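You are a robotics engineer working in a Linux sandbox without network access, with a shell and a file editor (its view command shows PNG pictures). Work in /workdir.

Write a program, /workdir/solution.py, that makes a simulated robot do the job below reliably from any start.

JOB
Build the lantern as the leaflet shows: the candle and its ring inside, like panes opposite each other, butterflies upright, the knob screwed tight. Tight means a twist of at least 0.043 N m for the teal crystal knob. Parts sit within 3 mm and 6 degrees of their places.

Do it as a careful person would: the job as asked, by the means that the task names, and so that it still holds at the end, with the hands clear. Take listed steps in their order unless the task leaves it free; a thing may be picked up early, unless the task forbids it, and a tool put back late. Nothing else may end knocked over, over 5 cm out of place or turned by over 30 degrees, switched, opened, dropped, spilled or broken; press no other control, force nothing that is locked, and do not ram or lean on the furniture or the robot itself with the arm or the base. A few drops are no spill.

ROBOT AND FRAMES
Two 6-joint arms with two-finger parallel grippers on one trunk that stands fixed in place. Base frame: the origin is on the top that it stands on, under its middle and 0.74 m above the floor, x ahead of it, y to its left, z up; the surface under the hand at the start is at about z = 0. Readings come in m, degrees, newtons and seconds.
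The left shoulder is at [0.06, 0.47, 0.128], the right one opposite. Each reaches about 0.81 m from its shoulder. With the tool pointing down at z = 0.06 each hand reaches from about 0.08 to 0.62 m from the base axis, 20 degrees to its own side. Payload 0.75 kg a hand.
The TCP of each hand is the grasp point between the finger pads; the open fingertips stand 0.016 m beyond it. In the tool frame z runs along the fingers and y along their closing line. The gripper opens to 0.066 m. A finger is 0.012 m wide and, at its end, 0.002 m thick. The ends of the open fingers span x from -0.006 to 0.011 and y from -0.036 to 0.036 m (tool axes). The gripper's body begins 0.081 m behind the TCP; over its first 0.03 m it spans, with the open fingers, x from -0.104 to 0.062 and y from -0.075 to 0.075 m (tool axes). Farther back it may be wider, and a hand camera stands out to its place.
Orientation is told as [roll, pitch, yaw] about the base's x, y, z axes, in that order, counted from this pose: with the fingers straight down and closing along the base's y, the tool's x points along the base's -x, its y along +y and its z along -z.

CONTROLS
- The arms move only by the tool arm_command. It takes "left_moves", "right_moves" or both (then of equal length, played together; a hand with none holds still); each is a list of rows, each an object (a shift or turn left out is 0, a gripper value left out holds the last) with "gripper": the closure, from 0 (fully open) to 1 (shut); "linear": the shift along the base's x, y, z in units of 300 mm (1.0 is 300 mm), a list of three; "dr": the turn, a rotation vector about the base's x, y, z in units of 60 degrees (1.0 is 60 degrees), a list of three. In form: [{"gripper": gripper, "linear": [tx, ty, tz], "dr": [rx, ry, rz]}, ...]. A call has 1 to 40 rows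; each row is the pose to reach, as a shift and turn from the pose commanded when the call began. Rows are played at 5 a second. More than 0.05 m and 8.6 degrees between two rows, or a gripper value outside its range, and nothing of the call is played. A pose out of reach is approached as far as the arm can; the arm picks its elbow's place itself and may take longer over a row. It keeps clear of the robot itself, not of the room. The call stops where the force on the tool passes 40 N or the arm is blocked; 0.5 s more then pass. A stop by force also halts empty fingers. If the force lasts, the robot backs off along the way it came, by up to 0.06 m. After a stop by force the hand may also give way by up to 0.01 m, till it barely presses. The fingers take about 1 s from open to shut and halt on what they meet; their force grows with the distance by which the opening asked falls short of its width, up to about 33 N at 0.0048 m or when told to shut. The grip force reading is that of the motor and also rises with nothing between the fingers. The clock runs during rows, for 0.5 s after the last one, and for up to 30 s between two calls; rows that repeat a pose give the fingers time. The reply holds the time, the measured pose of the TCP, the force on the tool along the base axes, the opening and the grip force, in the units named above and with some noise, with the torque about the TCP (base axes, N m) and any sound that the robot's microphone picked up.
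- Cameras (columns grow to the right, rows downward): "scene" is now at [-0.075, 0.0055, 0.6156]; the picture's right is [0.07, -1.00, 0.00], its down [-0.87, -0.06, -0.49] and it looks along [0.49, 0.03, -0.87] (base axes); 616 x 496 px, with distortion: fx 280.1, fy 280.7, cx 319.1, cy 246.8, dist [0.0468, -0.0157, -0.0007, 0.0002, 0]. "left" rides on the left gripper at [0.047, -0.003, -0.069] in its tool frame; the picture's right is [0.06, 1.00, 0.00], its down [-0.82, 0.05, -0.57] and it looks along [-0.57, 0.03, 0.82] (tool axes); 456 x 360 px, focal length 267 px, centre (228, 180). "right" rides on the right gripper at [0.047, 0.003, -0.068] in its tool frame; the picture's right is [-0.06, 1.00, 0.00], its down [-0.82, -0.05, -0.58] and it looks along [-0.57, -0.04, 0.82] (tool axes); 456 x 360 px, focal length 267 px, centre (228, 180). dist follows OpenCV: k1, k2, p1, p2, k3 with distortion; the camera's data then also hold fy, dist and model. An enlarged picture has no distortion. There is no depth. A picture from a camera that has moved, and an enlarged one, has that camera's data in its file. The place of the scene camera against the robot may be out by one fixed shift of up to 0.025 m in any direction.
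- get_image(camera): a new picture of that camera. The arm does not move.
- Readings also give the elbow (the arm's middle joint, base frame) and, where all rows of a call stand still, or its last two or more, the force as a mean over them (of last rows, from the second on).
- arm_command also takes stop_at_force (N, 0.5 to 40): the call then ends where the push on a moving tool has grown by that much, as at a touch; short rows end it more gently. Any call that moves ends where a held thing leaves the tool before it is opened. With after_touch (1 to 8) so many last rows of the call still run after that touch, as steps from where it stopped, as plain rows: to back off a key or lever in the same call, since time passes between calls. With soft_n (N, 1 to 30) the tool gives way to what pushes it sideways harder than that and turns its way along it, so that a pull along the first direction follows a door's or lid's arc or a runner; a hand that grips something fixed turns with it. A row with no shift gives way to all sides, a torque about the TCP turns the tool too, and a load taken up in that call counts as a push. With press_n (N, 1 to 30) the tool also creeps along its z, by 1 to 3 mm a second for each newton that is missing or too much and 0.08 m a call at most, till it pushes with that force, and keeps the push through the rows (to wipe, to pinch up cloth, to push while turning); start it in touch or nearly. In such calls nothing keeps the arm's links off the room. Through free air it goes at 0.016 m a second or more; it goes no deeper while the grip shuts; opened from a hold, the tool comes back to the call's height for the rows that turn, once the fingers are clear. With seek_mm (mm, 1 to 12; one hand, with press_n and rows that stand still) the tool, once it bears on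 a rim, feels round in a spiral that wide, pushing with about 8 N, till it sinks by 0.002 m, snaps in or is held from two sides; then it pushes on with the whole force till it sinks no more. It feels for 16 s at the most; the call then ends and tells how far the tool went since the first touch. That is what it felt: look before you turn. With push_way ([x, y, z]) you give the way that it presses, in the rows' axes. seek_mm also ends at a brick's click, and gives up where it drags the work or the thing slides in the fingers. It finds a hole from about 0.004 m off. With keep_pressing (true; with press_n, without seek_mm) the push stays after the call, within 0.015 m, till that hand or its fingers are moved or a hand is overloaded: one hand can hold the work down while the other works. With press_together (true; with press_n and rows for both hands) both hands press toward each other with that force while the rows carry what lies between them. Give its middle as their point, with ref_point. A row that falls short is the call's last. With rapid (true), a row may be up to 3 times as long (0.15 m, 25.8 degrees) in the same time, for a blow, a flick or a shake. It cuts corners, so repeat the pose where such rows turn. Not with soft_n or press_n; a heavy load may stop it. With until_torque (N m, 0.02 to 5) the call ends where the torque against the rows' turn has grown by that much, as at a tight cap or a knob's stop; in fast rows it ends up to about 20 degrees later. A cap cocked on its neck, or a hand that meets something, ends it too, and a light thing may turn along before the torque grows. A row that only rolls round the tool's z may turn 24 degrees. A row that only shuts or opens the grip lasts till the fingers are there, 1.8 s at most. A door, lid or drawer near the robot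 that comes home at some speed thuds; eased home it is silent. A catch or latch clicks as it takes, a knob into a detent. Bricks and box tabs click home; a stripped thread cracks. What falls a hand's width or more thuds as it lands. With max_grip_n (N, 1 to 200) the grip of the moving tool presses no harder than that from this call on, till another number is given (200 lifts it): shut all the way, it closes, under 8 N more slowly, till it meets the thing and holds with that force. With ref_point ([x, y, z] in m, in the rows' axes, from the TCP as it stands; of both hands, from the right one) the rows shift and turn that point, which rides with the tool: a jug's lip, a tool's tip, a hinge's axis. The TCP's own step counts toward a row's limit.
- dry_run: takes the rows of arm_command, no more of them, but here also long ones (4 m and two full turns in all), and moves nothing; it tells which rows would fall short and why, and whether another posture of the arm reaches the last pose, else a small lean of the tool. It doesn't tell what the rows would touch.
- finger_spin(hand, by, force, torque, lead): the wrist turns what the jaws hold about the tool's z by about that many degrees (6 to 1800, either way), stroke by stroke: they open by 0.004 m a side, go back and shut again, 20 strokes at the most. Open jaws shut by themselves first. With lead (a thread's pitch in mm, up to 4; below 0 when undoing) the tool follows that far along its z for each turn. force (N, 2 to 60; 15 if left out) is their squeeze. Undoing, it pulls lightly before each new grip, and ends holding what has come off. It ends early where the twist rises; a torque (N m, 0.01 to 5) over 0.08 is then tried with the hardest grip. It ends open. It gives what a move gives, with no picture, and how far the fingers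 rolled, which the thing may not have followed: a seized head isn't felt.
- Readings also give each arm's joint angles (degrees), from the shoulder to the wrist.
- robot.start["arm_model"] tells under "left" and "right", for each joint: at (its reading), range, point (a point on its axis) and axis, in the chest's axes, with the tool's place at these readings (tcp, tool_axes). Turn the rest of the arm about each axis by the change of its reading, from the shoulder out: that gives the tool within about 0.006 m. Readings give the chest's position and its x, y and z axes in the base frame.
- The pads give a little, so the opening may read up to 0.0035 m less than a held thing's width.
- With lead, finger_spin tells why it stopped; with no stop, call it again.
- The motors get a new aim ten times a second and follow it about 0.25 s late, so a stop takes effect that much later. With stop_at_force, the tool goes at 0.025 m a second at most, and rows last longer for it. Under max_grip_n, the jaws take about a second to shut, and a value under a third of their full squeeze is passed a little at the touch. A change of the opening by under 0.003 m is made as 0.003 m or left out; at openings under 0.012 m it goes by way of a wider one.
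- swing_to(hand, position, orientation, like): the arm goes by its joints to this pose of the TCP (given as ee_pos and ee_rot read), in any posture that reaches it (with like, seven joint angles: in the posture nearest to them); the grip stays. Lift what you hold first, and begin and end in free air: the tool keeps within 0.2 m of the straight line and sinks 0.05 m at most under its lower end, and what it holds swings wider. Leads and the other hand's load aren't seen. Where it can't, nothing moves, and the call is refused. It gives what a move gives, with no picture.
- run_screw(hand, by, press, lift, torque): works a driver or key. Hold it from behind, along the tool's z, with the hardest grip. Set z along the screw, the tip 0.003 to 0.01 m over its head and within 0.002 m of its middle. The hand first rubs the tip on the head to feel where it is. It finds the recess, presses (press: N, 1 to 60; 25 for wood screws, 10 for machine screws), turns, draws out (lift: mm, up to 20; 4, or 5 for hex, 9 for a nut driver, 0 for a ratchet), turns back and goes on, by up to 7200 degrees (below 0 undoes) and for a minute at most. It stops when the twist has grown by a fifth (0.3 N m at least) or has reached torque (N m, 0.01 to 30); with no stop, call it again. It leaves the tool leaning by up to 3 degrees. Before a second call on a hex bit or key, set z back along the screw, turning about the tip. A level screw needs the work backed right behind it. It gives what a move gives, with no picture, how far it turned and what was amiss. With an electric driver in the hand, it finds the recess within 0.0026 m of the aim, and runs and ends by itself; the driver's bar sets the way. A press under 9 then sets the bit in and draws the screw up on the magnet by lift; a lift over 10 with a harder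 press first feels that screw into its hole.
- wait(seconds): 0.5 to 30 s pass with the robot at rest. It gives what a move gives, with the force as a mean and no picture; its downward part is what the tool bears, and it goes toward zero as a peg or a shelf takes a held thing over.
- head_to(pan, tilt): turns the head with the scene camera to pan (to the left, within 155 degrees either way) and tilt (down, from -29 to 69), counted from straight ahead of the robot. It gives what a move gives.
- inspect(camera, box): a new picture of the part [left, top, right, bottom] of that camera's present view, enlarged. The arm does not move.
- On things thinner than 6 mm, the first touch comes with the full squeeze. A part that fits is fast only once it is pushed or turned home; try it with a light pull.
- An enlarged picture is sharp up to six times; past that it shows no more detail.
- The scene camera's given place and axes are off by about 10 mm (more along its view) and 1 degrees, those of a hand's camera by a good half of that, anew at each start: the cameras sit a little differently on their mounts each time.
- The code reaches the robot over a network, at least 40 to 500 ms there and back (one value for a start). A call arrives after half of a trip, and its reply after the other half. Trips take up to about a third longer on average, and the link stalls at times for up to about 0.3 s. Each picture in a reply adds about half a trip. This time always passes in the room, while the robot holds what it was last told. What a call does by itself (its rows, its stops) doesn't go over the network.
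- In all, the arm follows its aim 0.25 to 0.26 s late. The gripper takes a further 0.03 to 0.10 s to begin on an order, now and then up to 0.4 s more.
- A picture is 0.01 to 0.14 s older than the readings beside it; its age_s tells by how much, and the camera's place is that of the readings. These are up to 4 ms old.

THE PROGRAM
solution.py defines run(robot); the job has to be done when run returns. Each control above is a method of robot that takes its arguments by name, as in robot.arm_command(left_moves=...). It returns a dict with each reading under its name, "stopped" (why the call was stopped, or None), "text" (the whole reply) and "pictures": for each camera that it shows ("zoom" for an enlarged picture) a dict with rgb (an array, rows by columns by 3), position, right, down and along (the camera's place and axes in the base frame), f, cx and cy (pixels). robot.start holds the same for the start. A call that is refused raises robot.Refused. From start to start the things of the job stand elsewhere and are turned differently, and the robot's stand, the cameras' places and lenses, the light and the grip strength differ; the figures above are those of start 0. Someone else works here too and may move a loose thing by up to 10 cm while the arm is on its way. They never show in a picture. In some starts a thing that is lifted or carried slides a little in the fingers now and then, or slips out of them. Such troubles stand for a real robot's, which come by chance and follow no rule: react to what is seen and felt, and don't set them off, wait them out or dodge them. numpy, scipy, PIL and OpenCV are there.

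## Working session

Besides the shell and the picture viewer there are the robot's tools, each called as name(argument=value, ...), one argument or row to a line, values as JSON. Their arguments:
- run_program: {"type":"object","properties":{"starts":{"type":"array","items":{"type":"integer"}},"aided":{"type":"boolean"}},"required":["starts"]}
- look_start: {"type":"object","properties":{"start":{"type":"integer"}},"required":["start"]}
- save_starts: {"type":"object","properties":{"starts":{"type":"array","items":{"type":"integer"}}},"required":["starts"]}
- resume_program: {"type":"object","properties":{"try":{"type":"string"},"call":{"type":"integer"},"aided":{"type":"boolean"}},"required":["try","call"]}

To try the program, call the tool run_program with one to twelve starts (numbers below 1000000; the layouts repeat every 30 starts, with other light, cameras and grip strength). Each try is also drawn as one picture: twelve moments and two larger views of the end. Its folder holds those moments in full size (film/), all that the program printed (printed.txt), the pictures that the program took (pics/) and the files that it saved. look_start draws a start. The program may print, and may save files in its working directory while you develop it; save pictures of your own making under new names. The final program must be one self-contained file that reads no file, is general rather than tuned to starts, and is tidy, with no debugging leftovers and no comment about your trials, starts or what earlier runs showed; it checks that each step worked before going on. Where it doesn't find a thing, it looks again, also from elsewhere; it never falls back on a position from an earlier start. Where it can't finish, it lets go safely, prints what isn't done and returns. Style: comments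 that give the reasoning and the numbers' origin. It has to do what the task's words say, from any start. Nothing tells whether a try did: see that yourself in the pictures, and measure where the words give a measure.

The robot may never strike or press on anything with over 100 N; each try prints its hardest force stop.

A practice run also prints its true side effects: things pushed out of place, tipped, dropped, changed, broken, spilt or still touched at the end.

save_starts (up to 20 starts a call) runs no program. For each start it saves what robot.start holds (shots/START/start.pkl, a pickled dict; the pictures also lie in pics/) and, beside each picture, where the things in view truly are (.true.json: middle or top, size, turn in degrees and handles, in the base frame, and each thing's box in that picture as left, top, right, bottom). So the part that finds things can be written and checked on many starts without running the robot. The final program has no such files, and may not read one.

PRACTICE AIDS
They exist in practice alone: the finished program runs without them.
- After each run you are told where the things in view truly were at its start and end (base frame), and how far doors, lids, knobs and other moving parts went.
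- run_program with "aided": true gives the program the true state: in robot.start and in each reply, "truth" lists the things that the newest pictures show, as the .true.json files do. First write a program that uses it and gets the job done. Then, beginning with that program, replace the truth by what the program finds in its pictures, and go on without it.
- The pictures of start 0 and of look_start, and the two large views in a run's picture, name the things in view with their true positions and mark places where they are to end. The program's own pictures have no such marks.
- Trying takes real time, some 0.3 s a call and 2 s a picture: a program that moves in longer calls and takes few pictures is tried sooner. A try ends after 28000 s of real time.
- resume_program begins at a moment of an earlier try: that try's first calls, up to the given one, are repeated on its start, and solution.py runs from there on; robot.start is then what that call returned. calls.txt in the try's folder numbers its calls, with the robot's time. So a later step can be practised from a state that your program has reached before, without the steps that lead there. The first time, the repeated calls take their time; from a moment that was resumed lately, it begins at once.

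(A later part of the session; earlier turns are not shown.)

run_program(
  starts=[157,162,166,172,173,174,176,179,185,198,215,228],
)

```text
start 157: the program ran to its end; ended at 1276 s after 608 calls; force stops 0; side effects: none; picture: runs/046_start157/film.png
truly, at the start (base frame, m): lantern base middle [0.352, -0.04, 0.021], turned -66.0 degrees; cream votive candle middle [0.17, 0.186, 0.045], turned -141.0 degrees; gold candle ring middle [0.135, -0.165, 0.014], turned -43.0 degrees; lantern post middle [0.251, 0.09, 0.082], turned -90.0 degrees; butterfly pane middle [0.249, -0.19, 0.066], turned -90.0 degrees; lantern post middle [0.299, 0.09, 0.082], turned -90.0 degrees; teal pane middle [0.345, -0.19, 0.066], turned -90.0 degrees; lantern post middle [0.347, 0.09, 0.082], turned -90.0 degrees; butterfly pane middle [0.297, -0.19, 0.066], turned -90.0 degrees; lantern post middle [0.395, 0.09, 0.082], turned -90.0 degrees; teal pane middle [0.393, -0.19, 0.066], turned -90.0 degrees; lantern roof middle [0.279, 0.283, 0.033], turned 13.0 degrees; teal crystal knob middle [0.138, -0.343, 0.022], turned -69.0 degrees; post rack middle [0.323, 0.09, 0.019], turned -90.0 degrees; pane rack middle [0.323, -0.19, 0.02], turned -90.0 degrees; leaflet middle [0.541, -0.026, 0.133], turned -90.0 degrees
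truly, at the end (base frame, m): lantern base middle [0.264, -0.041, 0.021], turned 8.0 degrees; lantern post middle [0.226, -0.091, 0.079], turned -84.0 degrees; butterfly pane middle [0.221, -0.047, 0.08], turned -83.0 degrees; lantern post middle [0.215, -0.003, 0.079], turned -173.0 degrees; teal pane middle [0.258, 0.003, 0.08], turned -173.0 degrees; lantern post middle [0.302, 0.008, 0.079], turned -173.0 degrees; lantern post middle [0.314, -0.08, 0.079], turned -82.0 degrees; teal pane middle [0.269, -0.085, 0.08], turned -173.0 degrees; lantern roof middle [0.264, -0.041, 0.159], turned -83.0 degrees; teal crystal knob middle [0.264, -0.041, 0.191], turned -37.0 degrees; pane rack middle [0.323, -0.19, 0.02], turned -90.0 degrees; post rack middle [0.32, 0.093, 0.019], turned -89.0 degrees; green project board middle [0.273, -0.035, 0.004], turned -90.0 degrees
The lantern is built and its knob is tight.

start 162: the program ran to its end; ended at 1430 s after 649 calls; force stops 0; side effects: none; picture: runs/046_start162/film.png
truly, at the start (base frame, m): lantern base middle [0.247, -0.047, 0.021], turned 103.0 degrees; cream votive candle middle [0.014, 0.174, 0.019], turned 85.0 degrees; gold candle ring middle [0.124, -0.235, 0.014], turned 86.0 degrees; lantern post middle [0.199, 0.101, 0.082], turned -90.0 degrees; butterfly pane middle [0.197, -0.179, 0.066], turned -90.0 degrees; lantern post middle [0.247, 0.101, 0.082], turned -90.0 degrees; teal pane middle [0.293, -0.179, 0.066], turned -90.0 degrees; lantern post middle [0.295, 0.101, 0.082], turned -90.0 degrees; butterfly pane middle [0.245, -0.179, 0.066], turned -90.0 degrees; lantern post middle [0.343, 0.101, 0.082], turned -90.0 degrees; teal pane middle [0.341,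 -0.179, 0.066], turned -90.0 degrees; lantern roof middle [0.239, 0.313, 0.032], turned -17.0 degrees; teal crystal knob middle [0.339, -0.298, 0.022], turned -84.0 degrees; leaflet middle [0.49, -0.035, 0.133], turned -90.0 degrees; post rack middle [0.271, 0.101, 0.019], turned -90.0 degrees; pane rack middle [0.271, -0.179, 0.02], turned -90.0 degrees
truly, at the end (base frame, m): lantern base middle [0.266, -0.033, 0.021], turned 105.0 degrees; gold candle ring middle [0.266, -0.033, 0.04], turned 147.0 degrees; lantern post middle [0.234, -0.087, 0.079], turned -165.0 degrees; butterfly pane middle [0.223, -0.044, 0.08], turned -75.0 degrees; lantern post middle [0.212, -0.001, 0.079], turned -165.0 degrees; lantern post middle [0.319, -0.065, 0.079], turned -166.0 degrees; lantern post middle [0.297, 0.021, 0.079], turned -166.0 degrees; teal pane middle [0.276, -0.076, 0.08], turned -165.0 degrees; lantern roof middle [0.265, -0.033, 0.159], turned -165.0 degrees; teal crystal knob middle [0.266, -0.033, 0.191], turned -75.0 degrees; pane rack middle [0.27, -0.179, 0.02], turned -90.0 degrees; post rack middle [0.27, 0.103, 0.019], turned -90.0 degrees; leaflet middle [0.49, -0.035, 0.133], turned -90.0 degrees; green project board middle [0.221, -0.024, 0.004], turned -90.0 degrees
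The lantern is built and its knob is tight.

start 166: the program ran to its end; ended at 1397 s after 694 calls; force stops 0; side effects: none; picture: runs/046_start166/film.png
truly, at the start (base frame, m): lantern base middle [0.356, -0.03, 0.021], turned -133.0 degrees; cream votive candle middle [0.22, 0.116, 0.045], turned 149.0 degrees; gold candle ring middle [0.219, -0.016, 0.014], turned 75.0 degrees; lantern post middle [0.301, 0.09, 0.082], turned -90.0 degrees; butterfly pane middle [0.299, -0.19, 0.066], turned -90.0 degrees; lantern post middle [0.349, 0.09, 0.082], turned -90.0 degrees; teal pane middle [0.395, -0.19, 0.066], turned -90.0 degrees; lantern post middle [0.397, 0.09, 0.082], turned -90.0 degrees; butterfly pane middle [0.347, -0.19, 0.066], turned -90.0 degrees; lantern post middle [0.445, 0.09, 0.082], turned -90.0 degrees; teal pane middle [0.443, -0.19, 0.066], turned -90.0 degrees; lantern roof middle [0.406, 0.267, 0.033], turned 62.0 degrees; teal crystal knob middle [0.461, -0.292, 0.022], turned -3.0 degrees; post rack middle [0.373, 0.09, 0.019], turned -90.0 degrees; green project board middle [0.323, -0.035, 0.004], turned -90.0 degrees; pane rack middle [0.373, -0.19, 0.02], turned -90.0 degrees
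truly, at the end (base frame, m): lantern base middle [0.269, -0.038, 0.021], turned -79.0 degrees; cream votive candle middle [0.269, -0.039, 0.064], turned 108.0 degrees; lantern post middle [0.32, -0.073, 0.079], turned -80.0 degrees; lantern post middle [0.304, 0.013, 0.079], turned -170.0 degrees; teal pane middle [0.276, -0.081, 0.08], turned -170.0 degrees; lantern post middle [0.218, -0.003, 0.079], turned -169.0 degrees; butterfly pane middle [0.225, -0.046, 0.08], turned -80.0 degrees; lantern post middle [0.234, -0.089, 0.079], turned -80.0 degrees; lantern roof middle [0.269, -0.038, 0.159], turned 101.0 degrees; teal crystal knob middle [0.269, -0.038, 0.191], turned -80.0 degrees; pane rack middle [0.371, -0.19, 0.02], turned -90.0 degrees; post rack middle [0.372, 0.09, 0.019], turned -90.0 degrees; green project board middle [0.322, -0.035, 0.004], turned -90.0 degrees
The lantern is built and its knob is tight.

start 172: the program ran to its end; ended at 1481 s after 684 calls; force stops 0; side effects: none; picture: runs/046_start172/film.png
truly, at the start (base frame, m): lantern base middle [0.323, -0.035, 0.021], turned -90.0 degrees; cream votive candle middle [0.231, 0.196, 0.045], turned -7.0 degrees; gold candle ring middle [0.217, 0.022, 0.014], turned 137.0 degrees; lantern post middle [0.301, 0.09, 0.082], turned -90.0 degrees; butterfly pane middle [0.299, -0.19, 0.066], turned -90.0 degrees; lantern post middle [0.349, 0.09, 0.082], turned -90.0 degrees; teal pane middle [0.395, -0.19, 0.066], turned -90.0 degrees; lantern post middle [0.397, 0.09, 0.082], turned -90.0 degrees; butterfly pane middle [0.347, -0.19, 0.066], turned -90.0 degrees; lantern post middle [0.445, 0.09, 0.082], turned -90.0 degrees; teal pane middle [0.443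, -0.19, 0.066], turned -90.0 degrees; lantern roof middle [0.42, 0.203, 0.033], turned -90.0 degrees; teal crystal knob middle [0.306, -0.287, 0.022], turned -107.0 degrees; post rack middle [0.373, 0.09, 0.019], turned -90.0 degrees; green project board middle [0.323, -0.035, 0.004], turned -90.0 degrees; pane rack middle [0.373, -0.19, 0.02], turned -90.0 degrees
truly, at the end (base frame, m): lantern base middle [0.266, -0.042, 0.021], turned -75.0 degrees; cream votive candle middle [0.266, -0.042, 0.064], turned 26.0 degrees; butterfly pane middle [0.223, -0.053, 0.08], turned -75.0 degrees; lantern post middle [0.297, 0.012, 0.079], turned -164.0 degrees; teal pane middle [0.254, 0.001, 0.08], turned -165.0 degrees; lantern post middle [0.212, -0.011, 0.079], turned -165.0 degrees; lantern post middle [0.234, -0.096, 0.079], turned -76.0 degrees; teal pane middle [0.277, -0.085, 0.08], turned -165.0 degrees; lantern roof middle [0.266, -0.042, 0.159], turned -75.0 degrees; teal crystal knob middle [0.266, -0.042, 0.191], turned -165.0 degrees; pane rack middle [0.372, -0.19, 0.02], turned -90.0 degrees; post rack middle [0.371, 0.092, 0.019], turned -90.0 degrees; green project board middle [0.323, -0.035, 0.004], turned -90.0 degrees
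The lantern is built and its knob is tight.

start 173: the program ran to its end; ended at 1476 s after 630 calls; force stops 0; side effects: none; picture: runs/046_start173/film.png
truly, at the start (base frame, m): lantern base middle [0.28, -0.015, 0.021], turned 176.0 degrees; cream votive candle middle [0.104, 0.199, 0.045], turned 120.0 degrees; gold candle ring middle [0.147, -0.074, 0.014], turned 34.0 degrees; lantern post middle [0.198, 0.087, 0.082], turned -90.0 degrees; butterfly pane middle [0.197, -0.193, 0.066], turned -90.0 degrees; lantern post middle [0.246, 0.087, 0.082], turned -90.0 degrees; teal pane middle [0.293, -0.193, 0.066], turned -90.0 degrees; lantern post middle [0.294, 0.087, 0.082], turned -90.0 degrees; butterfly pane middle [0.245, -0.193, 0.066], turned -90.0 degrees; lantern post middle [0.342, 0.087, 0.082], turned -90.0 degrees; teal pane middle [0.341, -0.193, 0.066], turned -90.0 degrees; lantern roof middle [0.295, 0.255, 0.033], turned -137.0 degrees; teal crystal knob middle [0.283, -0.296, 0.022], turned -156.0 degrees; post rack middle [0.27, 0.087, 0.019], turned -90.0 degrees; leaflet middle [0.497, -0.058, 0.133], turned -90.0 degrees; pane rack middle [0.271, -0.193, 0.02], turned -90.0 degrees
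truly, at the end (base frame, m): lantern base middle [0.265, -0.039, 0.021], turned -165.0 degrees; lantern post middle [0.211, -0.008, 0.079], turned -76.0 degrees; teal pane middle [0.254, 0.004, 0.08], turned -165.0 degrees; lantern post middle [0.233, -0.093, 0.079], turned -75.0 degrees; butterfly pane middle [0.222, -0.05, 0.08], turned -75.0 degrees; lantern post middle [0.296, 0.014, 0.079], turned -166.0 degrees; teal pane middle [0.277, -0.082, 0.08], turned -165.0 degrees; lantern roof middle [0.265, -0.039, 0.159], turned 105.0 degrees; teal crystal knob middle [0.265, -0.039, 0.191], turned -165.0 degrees; pane rack middle [0.27, -0.193, 0.02], turned -90.0 degrees; post rack middle [0.27, 0.089, 0.019], turned -89.0 degrees; leaflet middle [0.497, -0.058, 0.133], turned -90.0 degrees; green project board middle [0.221, -0.038, 0.004], turned -90.0 degrees
The lantern is built and its knob is tight.

start 174: the program ran to its end; ended at 1351 s after 692 calls; force stops 0; side effects: none; picture: runs/046_start174/film.png
truly, at the start (base frame, m): lantern base middle [0.264, -0.048, 0.021], turned 178.0 degrees; cream votive candle middle [0.175, 0.176, 0.045], turned -74.0 degrees; gold candle ring middle [0.101, -0.209, 0.014], turned -89.0 degrees; lantern post middle [0.201, 0.09, 0.082], turned -90.0 degrees; butterfly pane middle [0.199, -0.19, 0.066], turned -90.0 degrees; lantern post middle [0.249, 0.09, 0.082], turned -90.0 degrees; teal pane middle [0.295, -0.19, 0.066], turned -90.0 degrees; lantern post middle [0.297, 0.09, 0.082], turned -90.0 degrees; butterfly pane middle [0.247, -0.19, 0.066], turned -90.0 degrees; lantern post middle [0.345, 0.09, 0.082], turned -90.0 degrees; teal pane middle [0.343, -0.19,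 0.066], turned -90.0 degrees; lantern roof middle [0.326, 0.292, 0.032], turned -133.0 degrees; teal crystal knob middle [0.267, -0.352, 0.022], turned 85.0 degrees; post rack middle [0.273, 0.09, 0.019], turned -90.0 degrees; green project board middle [0.223, -0.035, 0.004], turned -90.0 degrees; leaflet middle [0.49, -0.035, 0.133], turned -90.0 degrees
truly, at the end (base frame, m): lantern base middle [0.267, -0.041, 0.021], turned -165.0 degrees; lantern post middle [0.213, -0.009, 0.079], turned -75.0 degrees; butterfly pane middle [0.224, -0.051, 0.08], turned -75.0 degrees; teal pane middle [0.255, 0.003, 0.08], turned -165.0 degrees; lantern post middle [0.235, -0.094, 0.079], turned -76.0 degrees; lantern post middle [0.298, 0.014, 0.079], turned -165.0 degrees; teal pane middle [0.277, -0.083, 0.08], turned -165.0 degrees; lantern roof middle [0.266, -0.04, 0.159], turned 105.0 degrees; teal crystal knob middle [0.266, -0.04, 0.191], turned -75.0 degrees; pane rack middle [0.271, -0.19, 0.02], turned -90.0 degrees; post rack middle [0.272, 0.091, 0.019], turned -90.0 degrees; green project board middle [0.223, -0.035, 0.004], turned -90.0 degrees; leaflet middle [0.49, -0.035, 0.133], turned -90.0 degrees
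The lantern is built and its knob is tight.

start 176: the program ran to its end; ended at 1277 s after 634 calls; force stops 0; side effects: none; picture: runs/046_start176/film.png
truly, at the start (base frame, m): lantern base middle [0.251, -0.022, 0.021], turned 70.0 degrees; cream votive candle middle [0.118, 0.08, 0.045], turned -90.0 degrees; gold candle ring middle [0.114, -0.233, 0.014], turned -26.0 degrees; lantern post middle [0.201, 0.09, 0.082], turned -90.0 degrees; butterfly pane middle [0.199, -0.19, 0.066], turned -90.0 degrees; lantern post middle [0.249, 0.09, 0.082], turned -90.0 degrees; teal pane middle [0.295, -0.19, 0.066], turned -90.0 degrees; lantern post middle [0.297, 0.09, 0.082], turned -90.0 degrees; butterfly pane middle [0.247, -0.19, 0.066], turned -90.0 degrees; lantern post middle [0.345, 0.09, 0.082], turned -90.0 degrees; teal pane middle [0.343, -0.19, 0.066], turned -90.0 degrees; lantern roof middle [0.2, 0.23, 0.033], turned 98.0 degrees; teal crystal knob middle [0.264, -0.367, 0.015], turned -123.0 degrees; post rack middle [0.273, 0.09, 0.019], turned -90.0 degrees; pane rack middle [0.273, -0.19, 0.02], turned -90.0 degrees; green project board middle [0.223, -0.035, 0.004], turned -90.0 degrees
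truly, at the end (base frame, m): lantern base middle [0.269, -0.04, 0.021], turned 104.0 degrees; lantern post middle [0.215, -0.009, 0.079], turned -76.0 degrees; teal pane middle [0.257, 0.003, 0.08], turned -165.0 degrees; lantern post middle [0.237, -0.094, 0.079], turned -76.0 degrees; butterfly pane middle [0.225, -0.051, 0.08], turned -75.0 degrees; lantern post middle [0.3, 0.013, 0.079], turned -166.0 degrees; teal pane middle [0.279, -0.083, 0.08], turned -166.0 degrees; lantern roof middle [0.268, -0.04, 0.159], turned 15.0 degrees; teal crystal knob middle [0.268, -0.04, 0.191], turned -30.0 degrees; pane rack middle [0.273, -0.19, 0.02], turned -90.0 degrees; post rack middle [0.273, 0.091, 0.019], turned -90.0 degrees; green project board middle [0.223, -0.035, 0.004], turned -90.0 degrees; leaflet middle [0.49, -0.035, 0.133], turned -90.0 degrees
The lantern is built and its knob is tight.

start 179: the program ran to its end; ended at 1400 s after 657 calls; force stops 0; side effects: none; picture: runs/046_start179/film.png
truly, at the start (base frame, m): lantern base middle [0.33, -0.065, 0.021], turned 176.0 degrees; cream votive candle middle [0.129, 0.082, 0.037], turned -79.0 degrees; gold candle ring middle [0.205, -0.164, 0.014], turned 169.0 degrees; lantern post middle [0.301, 0.09, 0.082], turned -90.0 degrees; butterfly pane middle [0.299, -0.19, 0.066], turned -90.0 degrees; lantern post middle [0.349, 0.09, 0.082], turned -90.0 degrees; teal pane middle [0.395, -0.19, 0.066], turned -90.0 degrees; lantern post middle [0.397, 0.09, 0.082], turned -90.0 degrees; butterfly pane middle [0.347, -0.19, 0.066], turned -90.0 degrees; lantern post middle [0.445, 0.09, 0.082], turned -90.0 degrees; teal pane middle [0.443, -0.19, 0.066],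 turned -90.0 degrees; lantern roof middle [0.326, 0.22, 0.033], turned 141.0 degrees; teal crystal knob middle [0.312, -0.281, 0.022], turned -70.0 degrees; post rack middle [0.373, 0.09, 0.019], turned -90.0 degrees; pane rack middle [0.373, -0.19, 0.02], turned -90.0 degrees; green project board middle [0.323, -0.035, 0.004], turned -90.0 degrees
truly, at the end (base frame, m): lantern base middle [0.267, -0.045, 0.021], turned -83.0 degrees; butterfly pane middle [0.311, -0.04, 0.08], turned -83.0 degrees; lantern post middle [0.306, 0.004, 0.079], turned -173.0 degrees; teal pane middle [0.261, -0.001, 0.08], turned -173.0 degrees; lantern post middle [0.218, -0.006, 0.079], turned -174.0 degrees; butterfly pane middle [0.223, -0.05, 0.08], turned -83.0 degrees; lantern post middle [0.228, -0.094, 0.079], turned -174.0 degrees; teal pane middle [0.271, -0.089, 0.08], turned -174.0 degrees; lantern roof middle [0.267, -0.045, 0.159], turned -173.0 degrees; teal crystal knob middle [0.267, -0.045, 0.191], turned -82.0 degrees; pane rack middle [0.372, -0.19, 0.02], turned -90.0 degrees; post rack middle [0.37, 0.091, 0.019], turned -90.0 degrees; green project board middle [0.323, -0.035, 0.004], turned -90.0 degrees
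The lantern is built and its knob is tight.

start 185: the program ran to its end; ended at 1276 s after 636 calls; force stops 0; side effects: none; picture: runs/046_start185/film.png
truly, at the start (base frame, m): lantern base middle [0.346, -0.035, 0.021], turned -42.0 degrees; cream votive candle middle [0.145, 0.094, 0.045], turned 103.0 degrees; gold candle ring middle [0.12, -0.191, 0.014], turned 120.0 degrees; lantern post middle [0.251, 0.09, 0.082], turned -90.0 degrees; butterfly pane middle [0.249, -0.19, 0.066], turned -90.0 degrees; lantern post middle [0.299, 0.09, 0.082], turned -90.0 degrees; teal pane middle [0.345, -0.19, 0.066], turned -90.0 degrees; lantern post middle [0.347, 0.09, 0.082], turned -90.0 degrees; butterfly pane middle [0.297, -0.19, 0.066], turned -90.0 degrees; lantern post middle [0.395, 0.09, 0.082], turned -90.0 degrees; teal pane middle [0.393, -0.19, 0.066], turned -90.0 degrees; lantern roof middle [0.295, 0.237, 0.033], turned 71.0 degrees; teal crystal knob middle [0.226, -0.378, 0.013], turned -52.0 degrees; post rack middle [0.323, 0.09, 0.019], turned -90.0 degrees; green project board middle [0.273, -0.035, 0.004], turned -90.0 degrees; pane rack middle [0.323, -0.19, 0.02], turned -90.0 degrees
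truly, at the end (base frame, m): lantern base middle [0.265, -0.039, 0.021], turned 12.0 degrees; lantern post middle [0.231, -0.091, 0.079], turned -78.0 degrees; butterfly pane middle [0.221, -0.049, 0.08], turned -78.0 degrees; lantern post middle [0.212, -0.005, 0.079], turned -167.0 degrees; lantern post middle [0.298, 0.013, 0.079], turned -168.0 degrees; lantern post middle [0.317, -0.073, 0.079], turned -78.0 degrees; teal pane middle [0.273, -0.082, 0.08], turned -168.0 degrees; lantern roof middle [0.264, -0.04, 0.159], turned 12.0 degrees; teal crystal knob middle [0.264, -0.04, 0.191], turned -75.0 degrees; pane rack middle [0.323, -0.19, 0.02], turned -90.0 degrees; post rack middle [0.322, 0.091, 0.019], turned -90.0 degrees; green project board middle [0.273, -0.035, 0.004], turned -90.0 degrees; leaflet middle [0.54, -0.035, 0.133], turned -90.0 degrees
The lantern is built and its knob is tight.

start 198: the program ran to its end; ended at 1978 s after 1056 calls; force stops 0; side effects: none; picture: runs/046_start198/film.png
truly, at the start (base frame, m): lantern base middle [0.257, -0.05, 0.021], turned 179.0 degrees; cream votive candle middle [0.09, 0.029, 0.045], turned 95.0 degrees; gold candle ring middle [0.077, -0.14, 0.014], turned 58.0 degrees; lantern post middle [0.201, 0.09, 0.082], turned -90.0 degrees; butterfly pane middle [0.199, -0.19, 0.066], turned -90.0 degrees; lantern post middle [0.249, 0.09, 0.082], turned -90.0 degrees; teal pane middle [0.295, -0.19, 0.066], turned -90.0 degrees; lantern post middle [0.297, 0.09, 0.082], turned -90.0 degrees; butterfly pane middle [0.247, -0.19, 0.066], turned -90.0 degrees; lantern post middle [0.345, 0.09, 0.082], turned -90.0 degrees; teal pane middle [0.343, -0.19, 0.066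], turned -90.0 degrees; lantern roof middle [0.226, 0.257, 0.033], turned -107.0 degrees; teal crystal knob middle [0.152, -0.307, 0.022], turned -18.0 degrees; post rack middle [0.273, 0.09, 0.019], turned -90.0 degrees; green project board middle [0.223, -0.035, 0.004], turned -90.0 degrees; leaflet middle [0.497, -0.04, 0.133], turned -89.0 degrees
truly, at the end (base frame, m): lantern base middle [0.261, -0.046, 0.021], turned -166.0 degrees; lantern post middle [0.228, -0.1, 0.079], turned -76.0 degrees; butterfly pane middle [0.217, -0.057, 0.08], turned -75.0 degrees; lantern post middle [0.314, -0.079, 0.079], turned -166.0 degrees; lantern post middle [0.207, -0.014, 0.079], turned -165.0 degrees; lantern post middle [0.292, 0.007, 0.079], turned -166.0 degrees; teal pane middle [0.27, -0.089, 0.08], turned -166.0 degrees; lantern roof middle [0.26, -0.046, 0.159], turned -75.0 degrees; teal crystal knob middle [0.26, -0.046, 0.191], turned -74.0 degrees; pane rack middle [0.272, -0.19, 0.02], turned -90.0 degrees; post rack middle [0.272, 0.088, 0.019], turned -89.0 degrees; green project board middle [0.223, -0.035, 0.004], turned -90.0 degrees; leaflet middle [0.497, -0.04, 0.133], turned -89.0 degrees
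Trying again, as the post does not go in.
Trying again, as the post does not go in.
The lantern is built and its knob is tight.

start 215: the program ran to its end; ended at 1306 s after 653 calls; force stops 0; side effects: none; picture: runs/046_start215/film.png
truly, at the start (base frame, m): lantern base middle [0.346, -0.035, 0.021], turned -42.0 degrees; cream votive candle middle [0.145, 0.094, 0.045], turned 103.0 degrees; gold candle ring middle [0.12, -0.191, 0.014], turned 120.0 degrees; lantern post middle [0.251, 0.09, 0.082], turned -90.0 degrees; butterfly pane middle [0.249, -0.19, 0.066], turned -90.0 degrees; lantern post middle [0.299, 0.09, 0.082], turned -90.0 degrees; teal pane middle [0.345, -0.19, 0.066], turned -90.0 degrees; lantern post middle [0.347, 0.09, 0.082], turned -90.0 degrees; butterfly pane middle [0.297, -0.19, 0.066], turned -90.0 degrees; lantern post middle [0.395, 0.09, 0.082], turned -90.0 degrees; teal pane middle [0.393, -0.19, 0.066], turned -90.0 degrees; lantern roof middle [0.295, 0.237, 0.033], turned 71.0 degrees; teal crystal knob middle [0.226, -0.378, 0.013], turned -52.0 degrees; post rack middle [0.323, 0.09, 0.019], turned -90.0 degrees; leaflet middle [0.54, -0.035, 0.133], turned -90.0 degrees; green project board middle [0.273, -0.035, 0.004], turned -90.0 degrees
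truly, at the end (base frame, m): lantern base middle [0.265, -0.041, 0.021], turned 14.0 degrees; lantern post middle [0.232, -0.095, 0.079], turned -76.0 degrees; butterfly pane middle [0.222, -0.052, 0.08], turned -76.0 degrees; lantern post middle [0.211, -0.009, 0.079], turned -166.0 degrees; teal pane middle [0.253, 0.002, 0.08], turned -166.0 degrees; lantern post middle [0.297, 0.012, 0.079], turned -166.0 degrees; lantern post middle [0.318, -0.073, 0.079], turned -76.0 degrees; teal pane middle [0.275, -0.084, 0.08], turned -165.0 degrees; lantern roof middle [0.265, -0.041, 0.159], turned 15.0 degrees; teal crystal knob middle [0.265, -0.041, 0.191], turned -74.0 degrees; pane rack middle [0.322, -0.19, 0.02], turned -90.0 degrees; post rack middle [0.322, 0.09, 0.019], turned -90.0 degrees; green project board middle [0.272, -0.035, 0.004], turned -90.0 degrees; leaflet middle [0.54, -0.035, 0.133], turned -90.0 degrees
Trying again, as the knob is not where it should be.
The lantern is built and its knob is tight.

start 228: the program ran to its end; ended at 1539 s after 660 calls; force stops 0; side effects: none; picture: runs/046_start228/film.png
truly, at the start (base frame, m): lantern base middle [0.257, -0.05, 0.021], turned 179.0 degrees; cream votive candle middle [0.09, 0.029, 0.045], turned 95.0 degrees; gold candle ring middle [0.077, -0.14, 0.014], turned 58.0 degrees; lantern post middle [0.201, 0.09, 0.082], turned -90.0 degrees; butterfly pane middle [0.199, -0.19, 0.066], turned -90.0 degrees; lantern post middle [0.249, 0.09, 0.082], turned -90.0 degrees; teal pane middle [0.295, -0.19, 0.066], turned -90.0 degrees; lantern post middle [0.297, 0.09, 0.082], turned -90.0 degrees; butterfly pane middle [0.247, -0.19, 0.066], turned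 -90.0 degrees; lantern post middle [0.345, 0.09, 0.082], turned -90.0 degrees; teal pane middle [0.343, -0.19, 0.066], turned -90.0 degrees; lantern roof middle [0.226, 0.257, 0.033], turned -107.0 degrees; teal crystal knob middle [0.152, -0.307, 0.022], turned -18.0 degrees; post rack middle [0.273, 0.09, 0.019], turned -90.0 degrees; leaflet middle [0.497, -0.04, 0.133], turned -89.0 degrees; pane rack middle [0.273, -0.19, 0.02], turned -90.0 degrees
truly, at the end (base frame, m): lantern base middle [0.26, -0.045, 0.021], turned -166.0 degrees; lantern post middle [0.228, -0.098, 0.079], turned -77.0 degrees; butterfly pane middle [0.217, -0.056, 0.08], turned -75.0 degrees; teal pane middle [0.248, -0.002, 0.08], turned -165.0 degrees; lantern post middle [0.206, -0.013, 0.079], turned -165.0 degrees; lantern post middle [0.292, 0.009, 0.079], turned -165.0 degrees; teal pane middle [0.27, -0.087, 0.08], turned -165.0 degrees; lantern roof middle [0.26, -0.045, 0.159], turned -75.0 degrees; teal crystal knob middle [0.26, -0.045, 0.191], turned -74.0 degrees; pane rack middle [0.273, -0.19, 0.02], turned -90.0 degrees; post rack middle [0.273, 0.088, 0.019], turned -90.0 degrees; green project board middle [0.223, -0.035, 0.004], turned -90.0 degrees; leaflet middle [0.497, -0.04, 0.133], turned -89.0 degrees
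Trying again, as the knob is not where it should be.
The lantern is built and its knob is tight.
```

```bash
cd /workdir && ls runs/046_start198 && ls runs/046_start198/pics | wc -l && ls runs/046_start198/pics | grep png | tr '\n' ' ' | head -c 5000; echo; sed -n 1,5p runs/046_start198/calls.txt | cut -c1-300; cat dev/L; cat dev/hooks.py dev/dbg.py
```

```text
calls.txt
film
film.png
pics
printed.txt
solution.py
308
000_left.png 000_right.png 000_scene.png 005_left.png 009_zoom.png 012_zoom.png 014_zoom.png 018_zoom.png 021_zoom.png 025_zoom.png 028_zoom.png 037_zoom.png 041_zoom.png 043_zoom.png 047_zoom.png 050_zoom.png 053_zoom.png 055_zoom.png 058_right.png 060_right.png 063_right.png 065_right.png 068_right.png 070_right.png 072_right.png 076_left.png 079_left.png 081_left.png 083_left.png 086_left.png 089_right.png 091_right.png 094_zoom.png 096_zoom.png 099_zoom.png 1004_zoom.png 1006_zoom.png 1018_zoom.png 1020_zoom.png 102_zoom.png 1036_zoom.png 1040_zoom.png 1043_zoom.png 107_zoom.png 111_zoom.png 1121_zoom.png 113_zoom.png 116_zoom.png 119_zoom.png 133_zoom.png 136_zoom.png 148_zoom.png 152_zoom.png 162_zoom.png 165_zoom.png 168_zoom.png 197_zoom.png 200_zoom.png 203_zoom.png 219_zoom.png 225_zoom.png 230_zoom.png 242_zoom.png 244_zoom.png 263_zoom.png 266_zoom.png 269_zoom.png 289_zoom.png 295_zoom.png 299_zoom.png 303_left.png 313_zoom.png 316_zoom.png 327_zoom.png 330_zoom.png 348_zoom.png 351_zoom.png 354_zoom.png 377_zoom.png 380_zoom.png 400_zoom.png 403_zoom.png 406_zoom.png 430_zoom.png 433_zoom.png 437_zoom.png 454_zoom.png 459_zoom.png 463_zoom.png 490_zoom.png 493_zoom.png 506_zoom.png 509_zoom.png 512_zoom.png 532_zoom.png 535_zoom.png 550_zoom.png 553_zoom.png 563_zoom.png 566_zoom.png 579_zoom.png 584_zoom.png 587_zoom.png 609_zoom.png 613_zoom.png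 615_zoom.png 625_zoom.png 628_zoom.png 649_zoom.png 652_zoom.png 666_zoom.png 670_zoom.png 672_zoom.png 681_zoom.png 683_zoom.png 707_zoom.png 711_zoom.png 733_zoom.png 738_zoom.png 740_zoom.png 742_zoom.png 750_zoom.png 753_zoom.png 775_zoom.png 779_zoom.png 781_zoom.png 783_zoom.png 793_zoom.png 796_zoom.png 815_zoom.png 823_zoom.png 828_zoom.png 830_zoom.png 843_zoom.png 847_zoom.png 867_zoom.png 876_zoom.png 881_zoom.png 883_right.png 897_zoom.png 899_zoom.png 913_zoom.png 923_zoom.png 928_zoom.png 930_zoom.png 938_zoom.png 941_zoom.png 957_zoom.png 966_zoom.png 970_zoom.png 972_zoom.png 983_zoom.png 986_zoom.png 999_zoom.png 
1 0.8 s swing_to
2 1.6 s swing_to
3 5.1 s arm_command
4 5.2 s get_image
5 10.6 s arm_command
#!/bin/bash
cut -c1-${W:-135} /workdir/runs/$1/log.txt | sed 's/  */ /g; s/ [0-9.]*s$//; s/-0\.0/0/g; s/\b0\.0\b/0/g' | awk -v a=${2:-0} -v b=${3:-99999} '$1>=a && $1<=b {$2="";$3="";print}' | sed 's/  */ /g'
def wrap(cls,name,show,static=False):
    f=getattr(cls,name)
    def g(*a,**k):
        t=time.time(); pre=dict(held=[x.held if x.load else None for x in B.arms])
        try: r=f(*a,**k)
        except Trouble as e: log(name,'TROUBLE',e); raise
        PRE.update(pre); log(name,show(r,*a,**k),'%.1fs'%(time.time()-t)); return r
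    setattr(cls,name,staticmethod(g) if static else g)
PRE={}
def mm(p): return '(%.1f %.1f %.1f)'%tuple(np.array(p)*1e3)
def tru(name,p):
    c=[t for t in PX.truth or [] if t['name'].split()[-1]==name.split()[-1]]
    if not c: return ''
    t=min(c,key=lambda t:np.linalg.norm(t['centre']-p)); return 'TRUE%s t%d'%(mm(t['centre']-p),t['tilt'])
def tilt(T): return angle_between(T[:3,2],(0,0,1))/DEG
wrap(Finder,'confirm',lambda r,s,t,*a:'%s %s v%d'%(t.name,r and mm(t.middle)+' t%.1f '%tilt(t.pose)+tru(t.name,t.middle),len(VIEWS)-1))
wrap(Finder,'adjust',lambda r,s,*a:'n%d med %.2f max %s'%(len(r),np.median(r),np.sort(r)[-3:]))
wrap(Finder,'sort_panes',lambda r,s,*a:(mm(s.board.pose[:3,3]),[p.name[0] for p in s.panes]))
_pick=Handler.pick
def pick(s,r,*a):
    log('== %s %s cost %.2f tilt %d from %s to %s q %s'%(r.thing.name,r.arm.side,r.cost,(TILTS+list(range(1000,1200)))[(GRASPS[r.thing.shape]+MAKESHIFTS[r.thing.shape]).index(r.grasp)],mm(r.source[:3,3]),mm(r.target[:3,3]),(r.arm.joints_for(r.target@r.grasp.pose)/DEG).astype(int))); _pick(s,r,*a)
    log('picked',fe(r.grasp.pose,inverse(r.arm.in_hand))+' open %.1f'%(r.arm.reading('opening')*1e3))
Handler.pick=pick
_fit=fit; SH=[]
def fit(*a,**k):
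    r=_fit(*a,**k); SH.append(r); del SH[:-40]; return r
def share(p): return '%.2f '%next((s for q,s in SH[::-1] if q is p),-1)
_eye=Handler.eye_up
def eye_up(s,a,t):
    p=t.pose
    try: _eye(s,a,t)
    except Trouble: log('eye_up TROUBLE v%d %.2f'%(len(VIEWS)-1,max(x for _,x in SH[-6:]))); raise
    log('eye_up','v%d '%(len(VIEWS)-1)+share(t.pose)+fe(p,t.pose)+' '+tru(t.name,t.middle))
Handler.eye_up=eye_up
wrap(Handler,'register',lambda r,s,v,c:'v%d %.2f '%(v.id,SH[-1][1])+fe(c.pose,SH[-1][0])+' az %.0f'%(np.arctan2(*(v.eye-s.base.middle)[1::-1])/DEG))
def boff():
    c=[t for t in PX.truth or [] if t['name']=='lantern base']
    if c: PRE['boff']=np.array(c[0]['centre'])-B.base.middle
    return PRE.get('boff',np.zeros(3))
_gauge=Handler.gauge
def gauge(a,ih,views,slide):
    try: r=_gauge(a,ih,views,slide)
    except Trouble as e: log('gauge TROUBLE',e); raise
    log('gauge',share(r)+fe(a.tool@ih,r)+' '+tru(a.load.name,a.load.shape.middle(r)+boff()))
    return r
Handler.gauge=staticmethod(gauge)
wrap(Arm,'line_up',lambda r,a,g,b,w,tip=np.eye(4):'%s '%r+fe(g@tip,a.tool@tip))
wrap(Handler,'lower',lambda r,s,a,seat,h,*x:'%.0f '%(h*1e3)+fe(seat,a.held))
wrap(Arm,'press',lambda r,a,*x:fe(PRE['held'][a.side=='right'],a.held))
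wrap(Handler,'seen_off',lambda r,*a:(r/(MM,MM,DEG)).round(1))
wrap(Handler,'stands_at',lambda r,s,p,c,seat,*a:'%s %s %.2f '%(p.name,r,SH[-1][1])+fe(seat,SH[-1][0]))
wrap(Handler,'enter',lambda r,s,a,*x:'%s %s'%(a.load.name,r))
wrap(Arm,'twist',lambda r,a,*x:(int(r[0]/DEG),r[1],mm(a.tool[:3,3]),a.reading('moment')[2],a.reading('opening'),int(a.joints[5]/DEG)))
_run=run; _init=Builder.__init__; _print=print
def init(s,r):
    global B; B=s; _init(s,r)
Builder.__init__=init
def print(*a,**k):
    if 'file' not in k: log('PRINT',*a,'@','/'.join(f.name for f in traceback.extract_tb(sys.exc_info()[2]) if f.name!='g'))
    _print(*a,**k)
def run(robot):
  global PX
  PX=Proxy(robot)
  try: _run(PX); log('done')
  except Exception: log('FAILED',traceback.format_exc()[-1200:])
  finally: save()

# ======================= development overlay (not part of the final program) =======================
import pickle, time, glob, sys, traceback
np.set_printoptions(precision=2, suppress=True, linewidth=170)
def fe(a,b):
    e=difference(a,b); return '%5.1f %5.1f %5.1f |%5.1f %5.1f %5.1f'%(*(e[:3]/MM),*(e[3:]/DEG))
LOG=open('log.txt','w'); T0=time.time()
def log(*a): print('%4d %5.0f %4.0f'%(PX.n,PX.t,time.time()-T0),*a,file=LOG,flush=True)
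class Proxy:
    def __init__(s,robot):
        s.r=robot; s.start=robot.start; s.Refused=robot.Refused; s.n=0; s.t=0; s.truth=robot.start.get('truth'); s.calls=[]
    def __getattr__(s,name):
        if name.startswith('__'): raise AttributeError(name)
        def f(**k):
            s.n+=1; r=getattr(s.r,name)(**k); s.t=r.get('time_s',s.t); s.truth=r.get('truth')
            s.calls.append((s.n,name,k,{a:b for a,b in r.items() if a not in('pictures','text')}))
            odd=[l for l in r['text'].split('\n') if l and not l.startswith(('left','right','time','chest','head','hardest','stops'))] if name not in ('get_image','inspect') else []
            if odd: log('TEXT',odd)
            return r
        return f
VIEWS=[]
_view=Bench.view
def view(self,arm,points=None):
    v=_view(self,arm,points); v.id=len(VIEWS)
    VIEWS.append(dict(png=cv2.imencode('.png',v.rgb)[1],f=v.f,cx=v.centre[0]+.5,cy=v.centre[1]+.5,T=v.camera,side=arm.side,n=PX.n,truth=PX.truth,
        q=[a.joints for a in self.arms],open=[a.reading('opening') for a in self.arms],err=[a.errors for a in self.arms],mount=[a.mount for a in self.arms],
        things=[(t.name,t.shape.name,t.pose,self.things.index(t.on) if t.on else None,t.lost) for t in self.things],load=[(self.things.index(a.load),a.in_hand) if a.load else None for a in self.arms],
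        tag='/'.join(f.name for f in traceback.extract_stack()[-4:-1])))
    return v
Bench.view=view
def save():
    pickle.dump(dict(views=[],calls=PX.calls),open('state.pkl','wb'))
    for k in range(0,len(VIEWS),80): pickle.dump(VIEWS[k:k+80],open('views%02d.pkl'%(k//80),'wb'))
```

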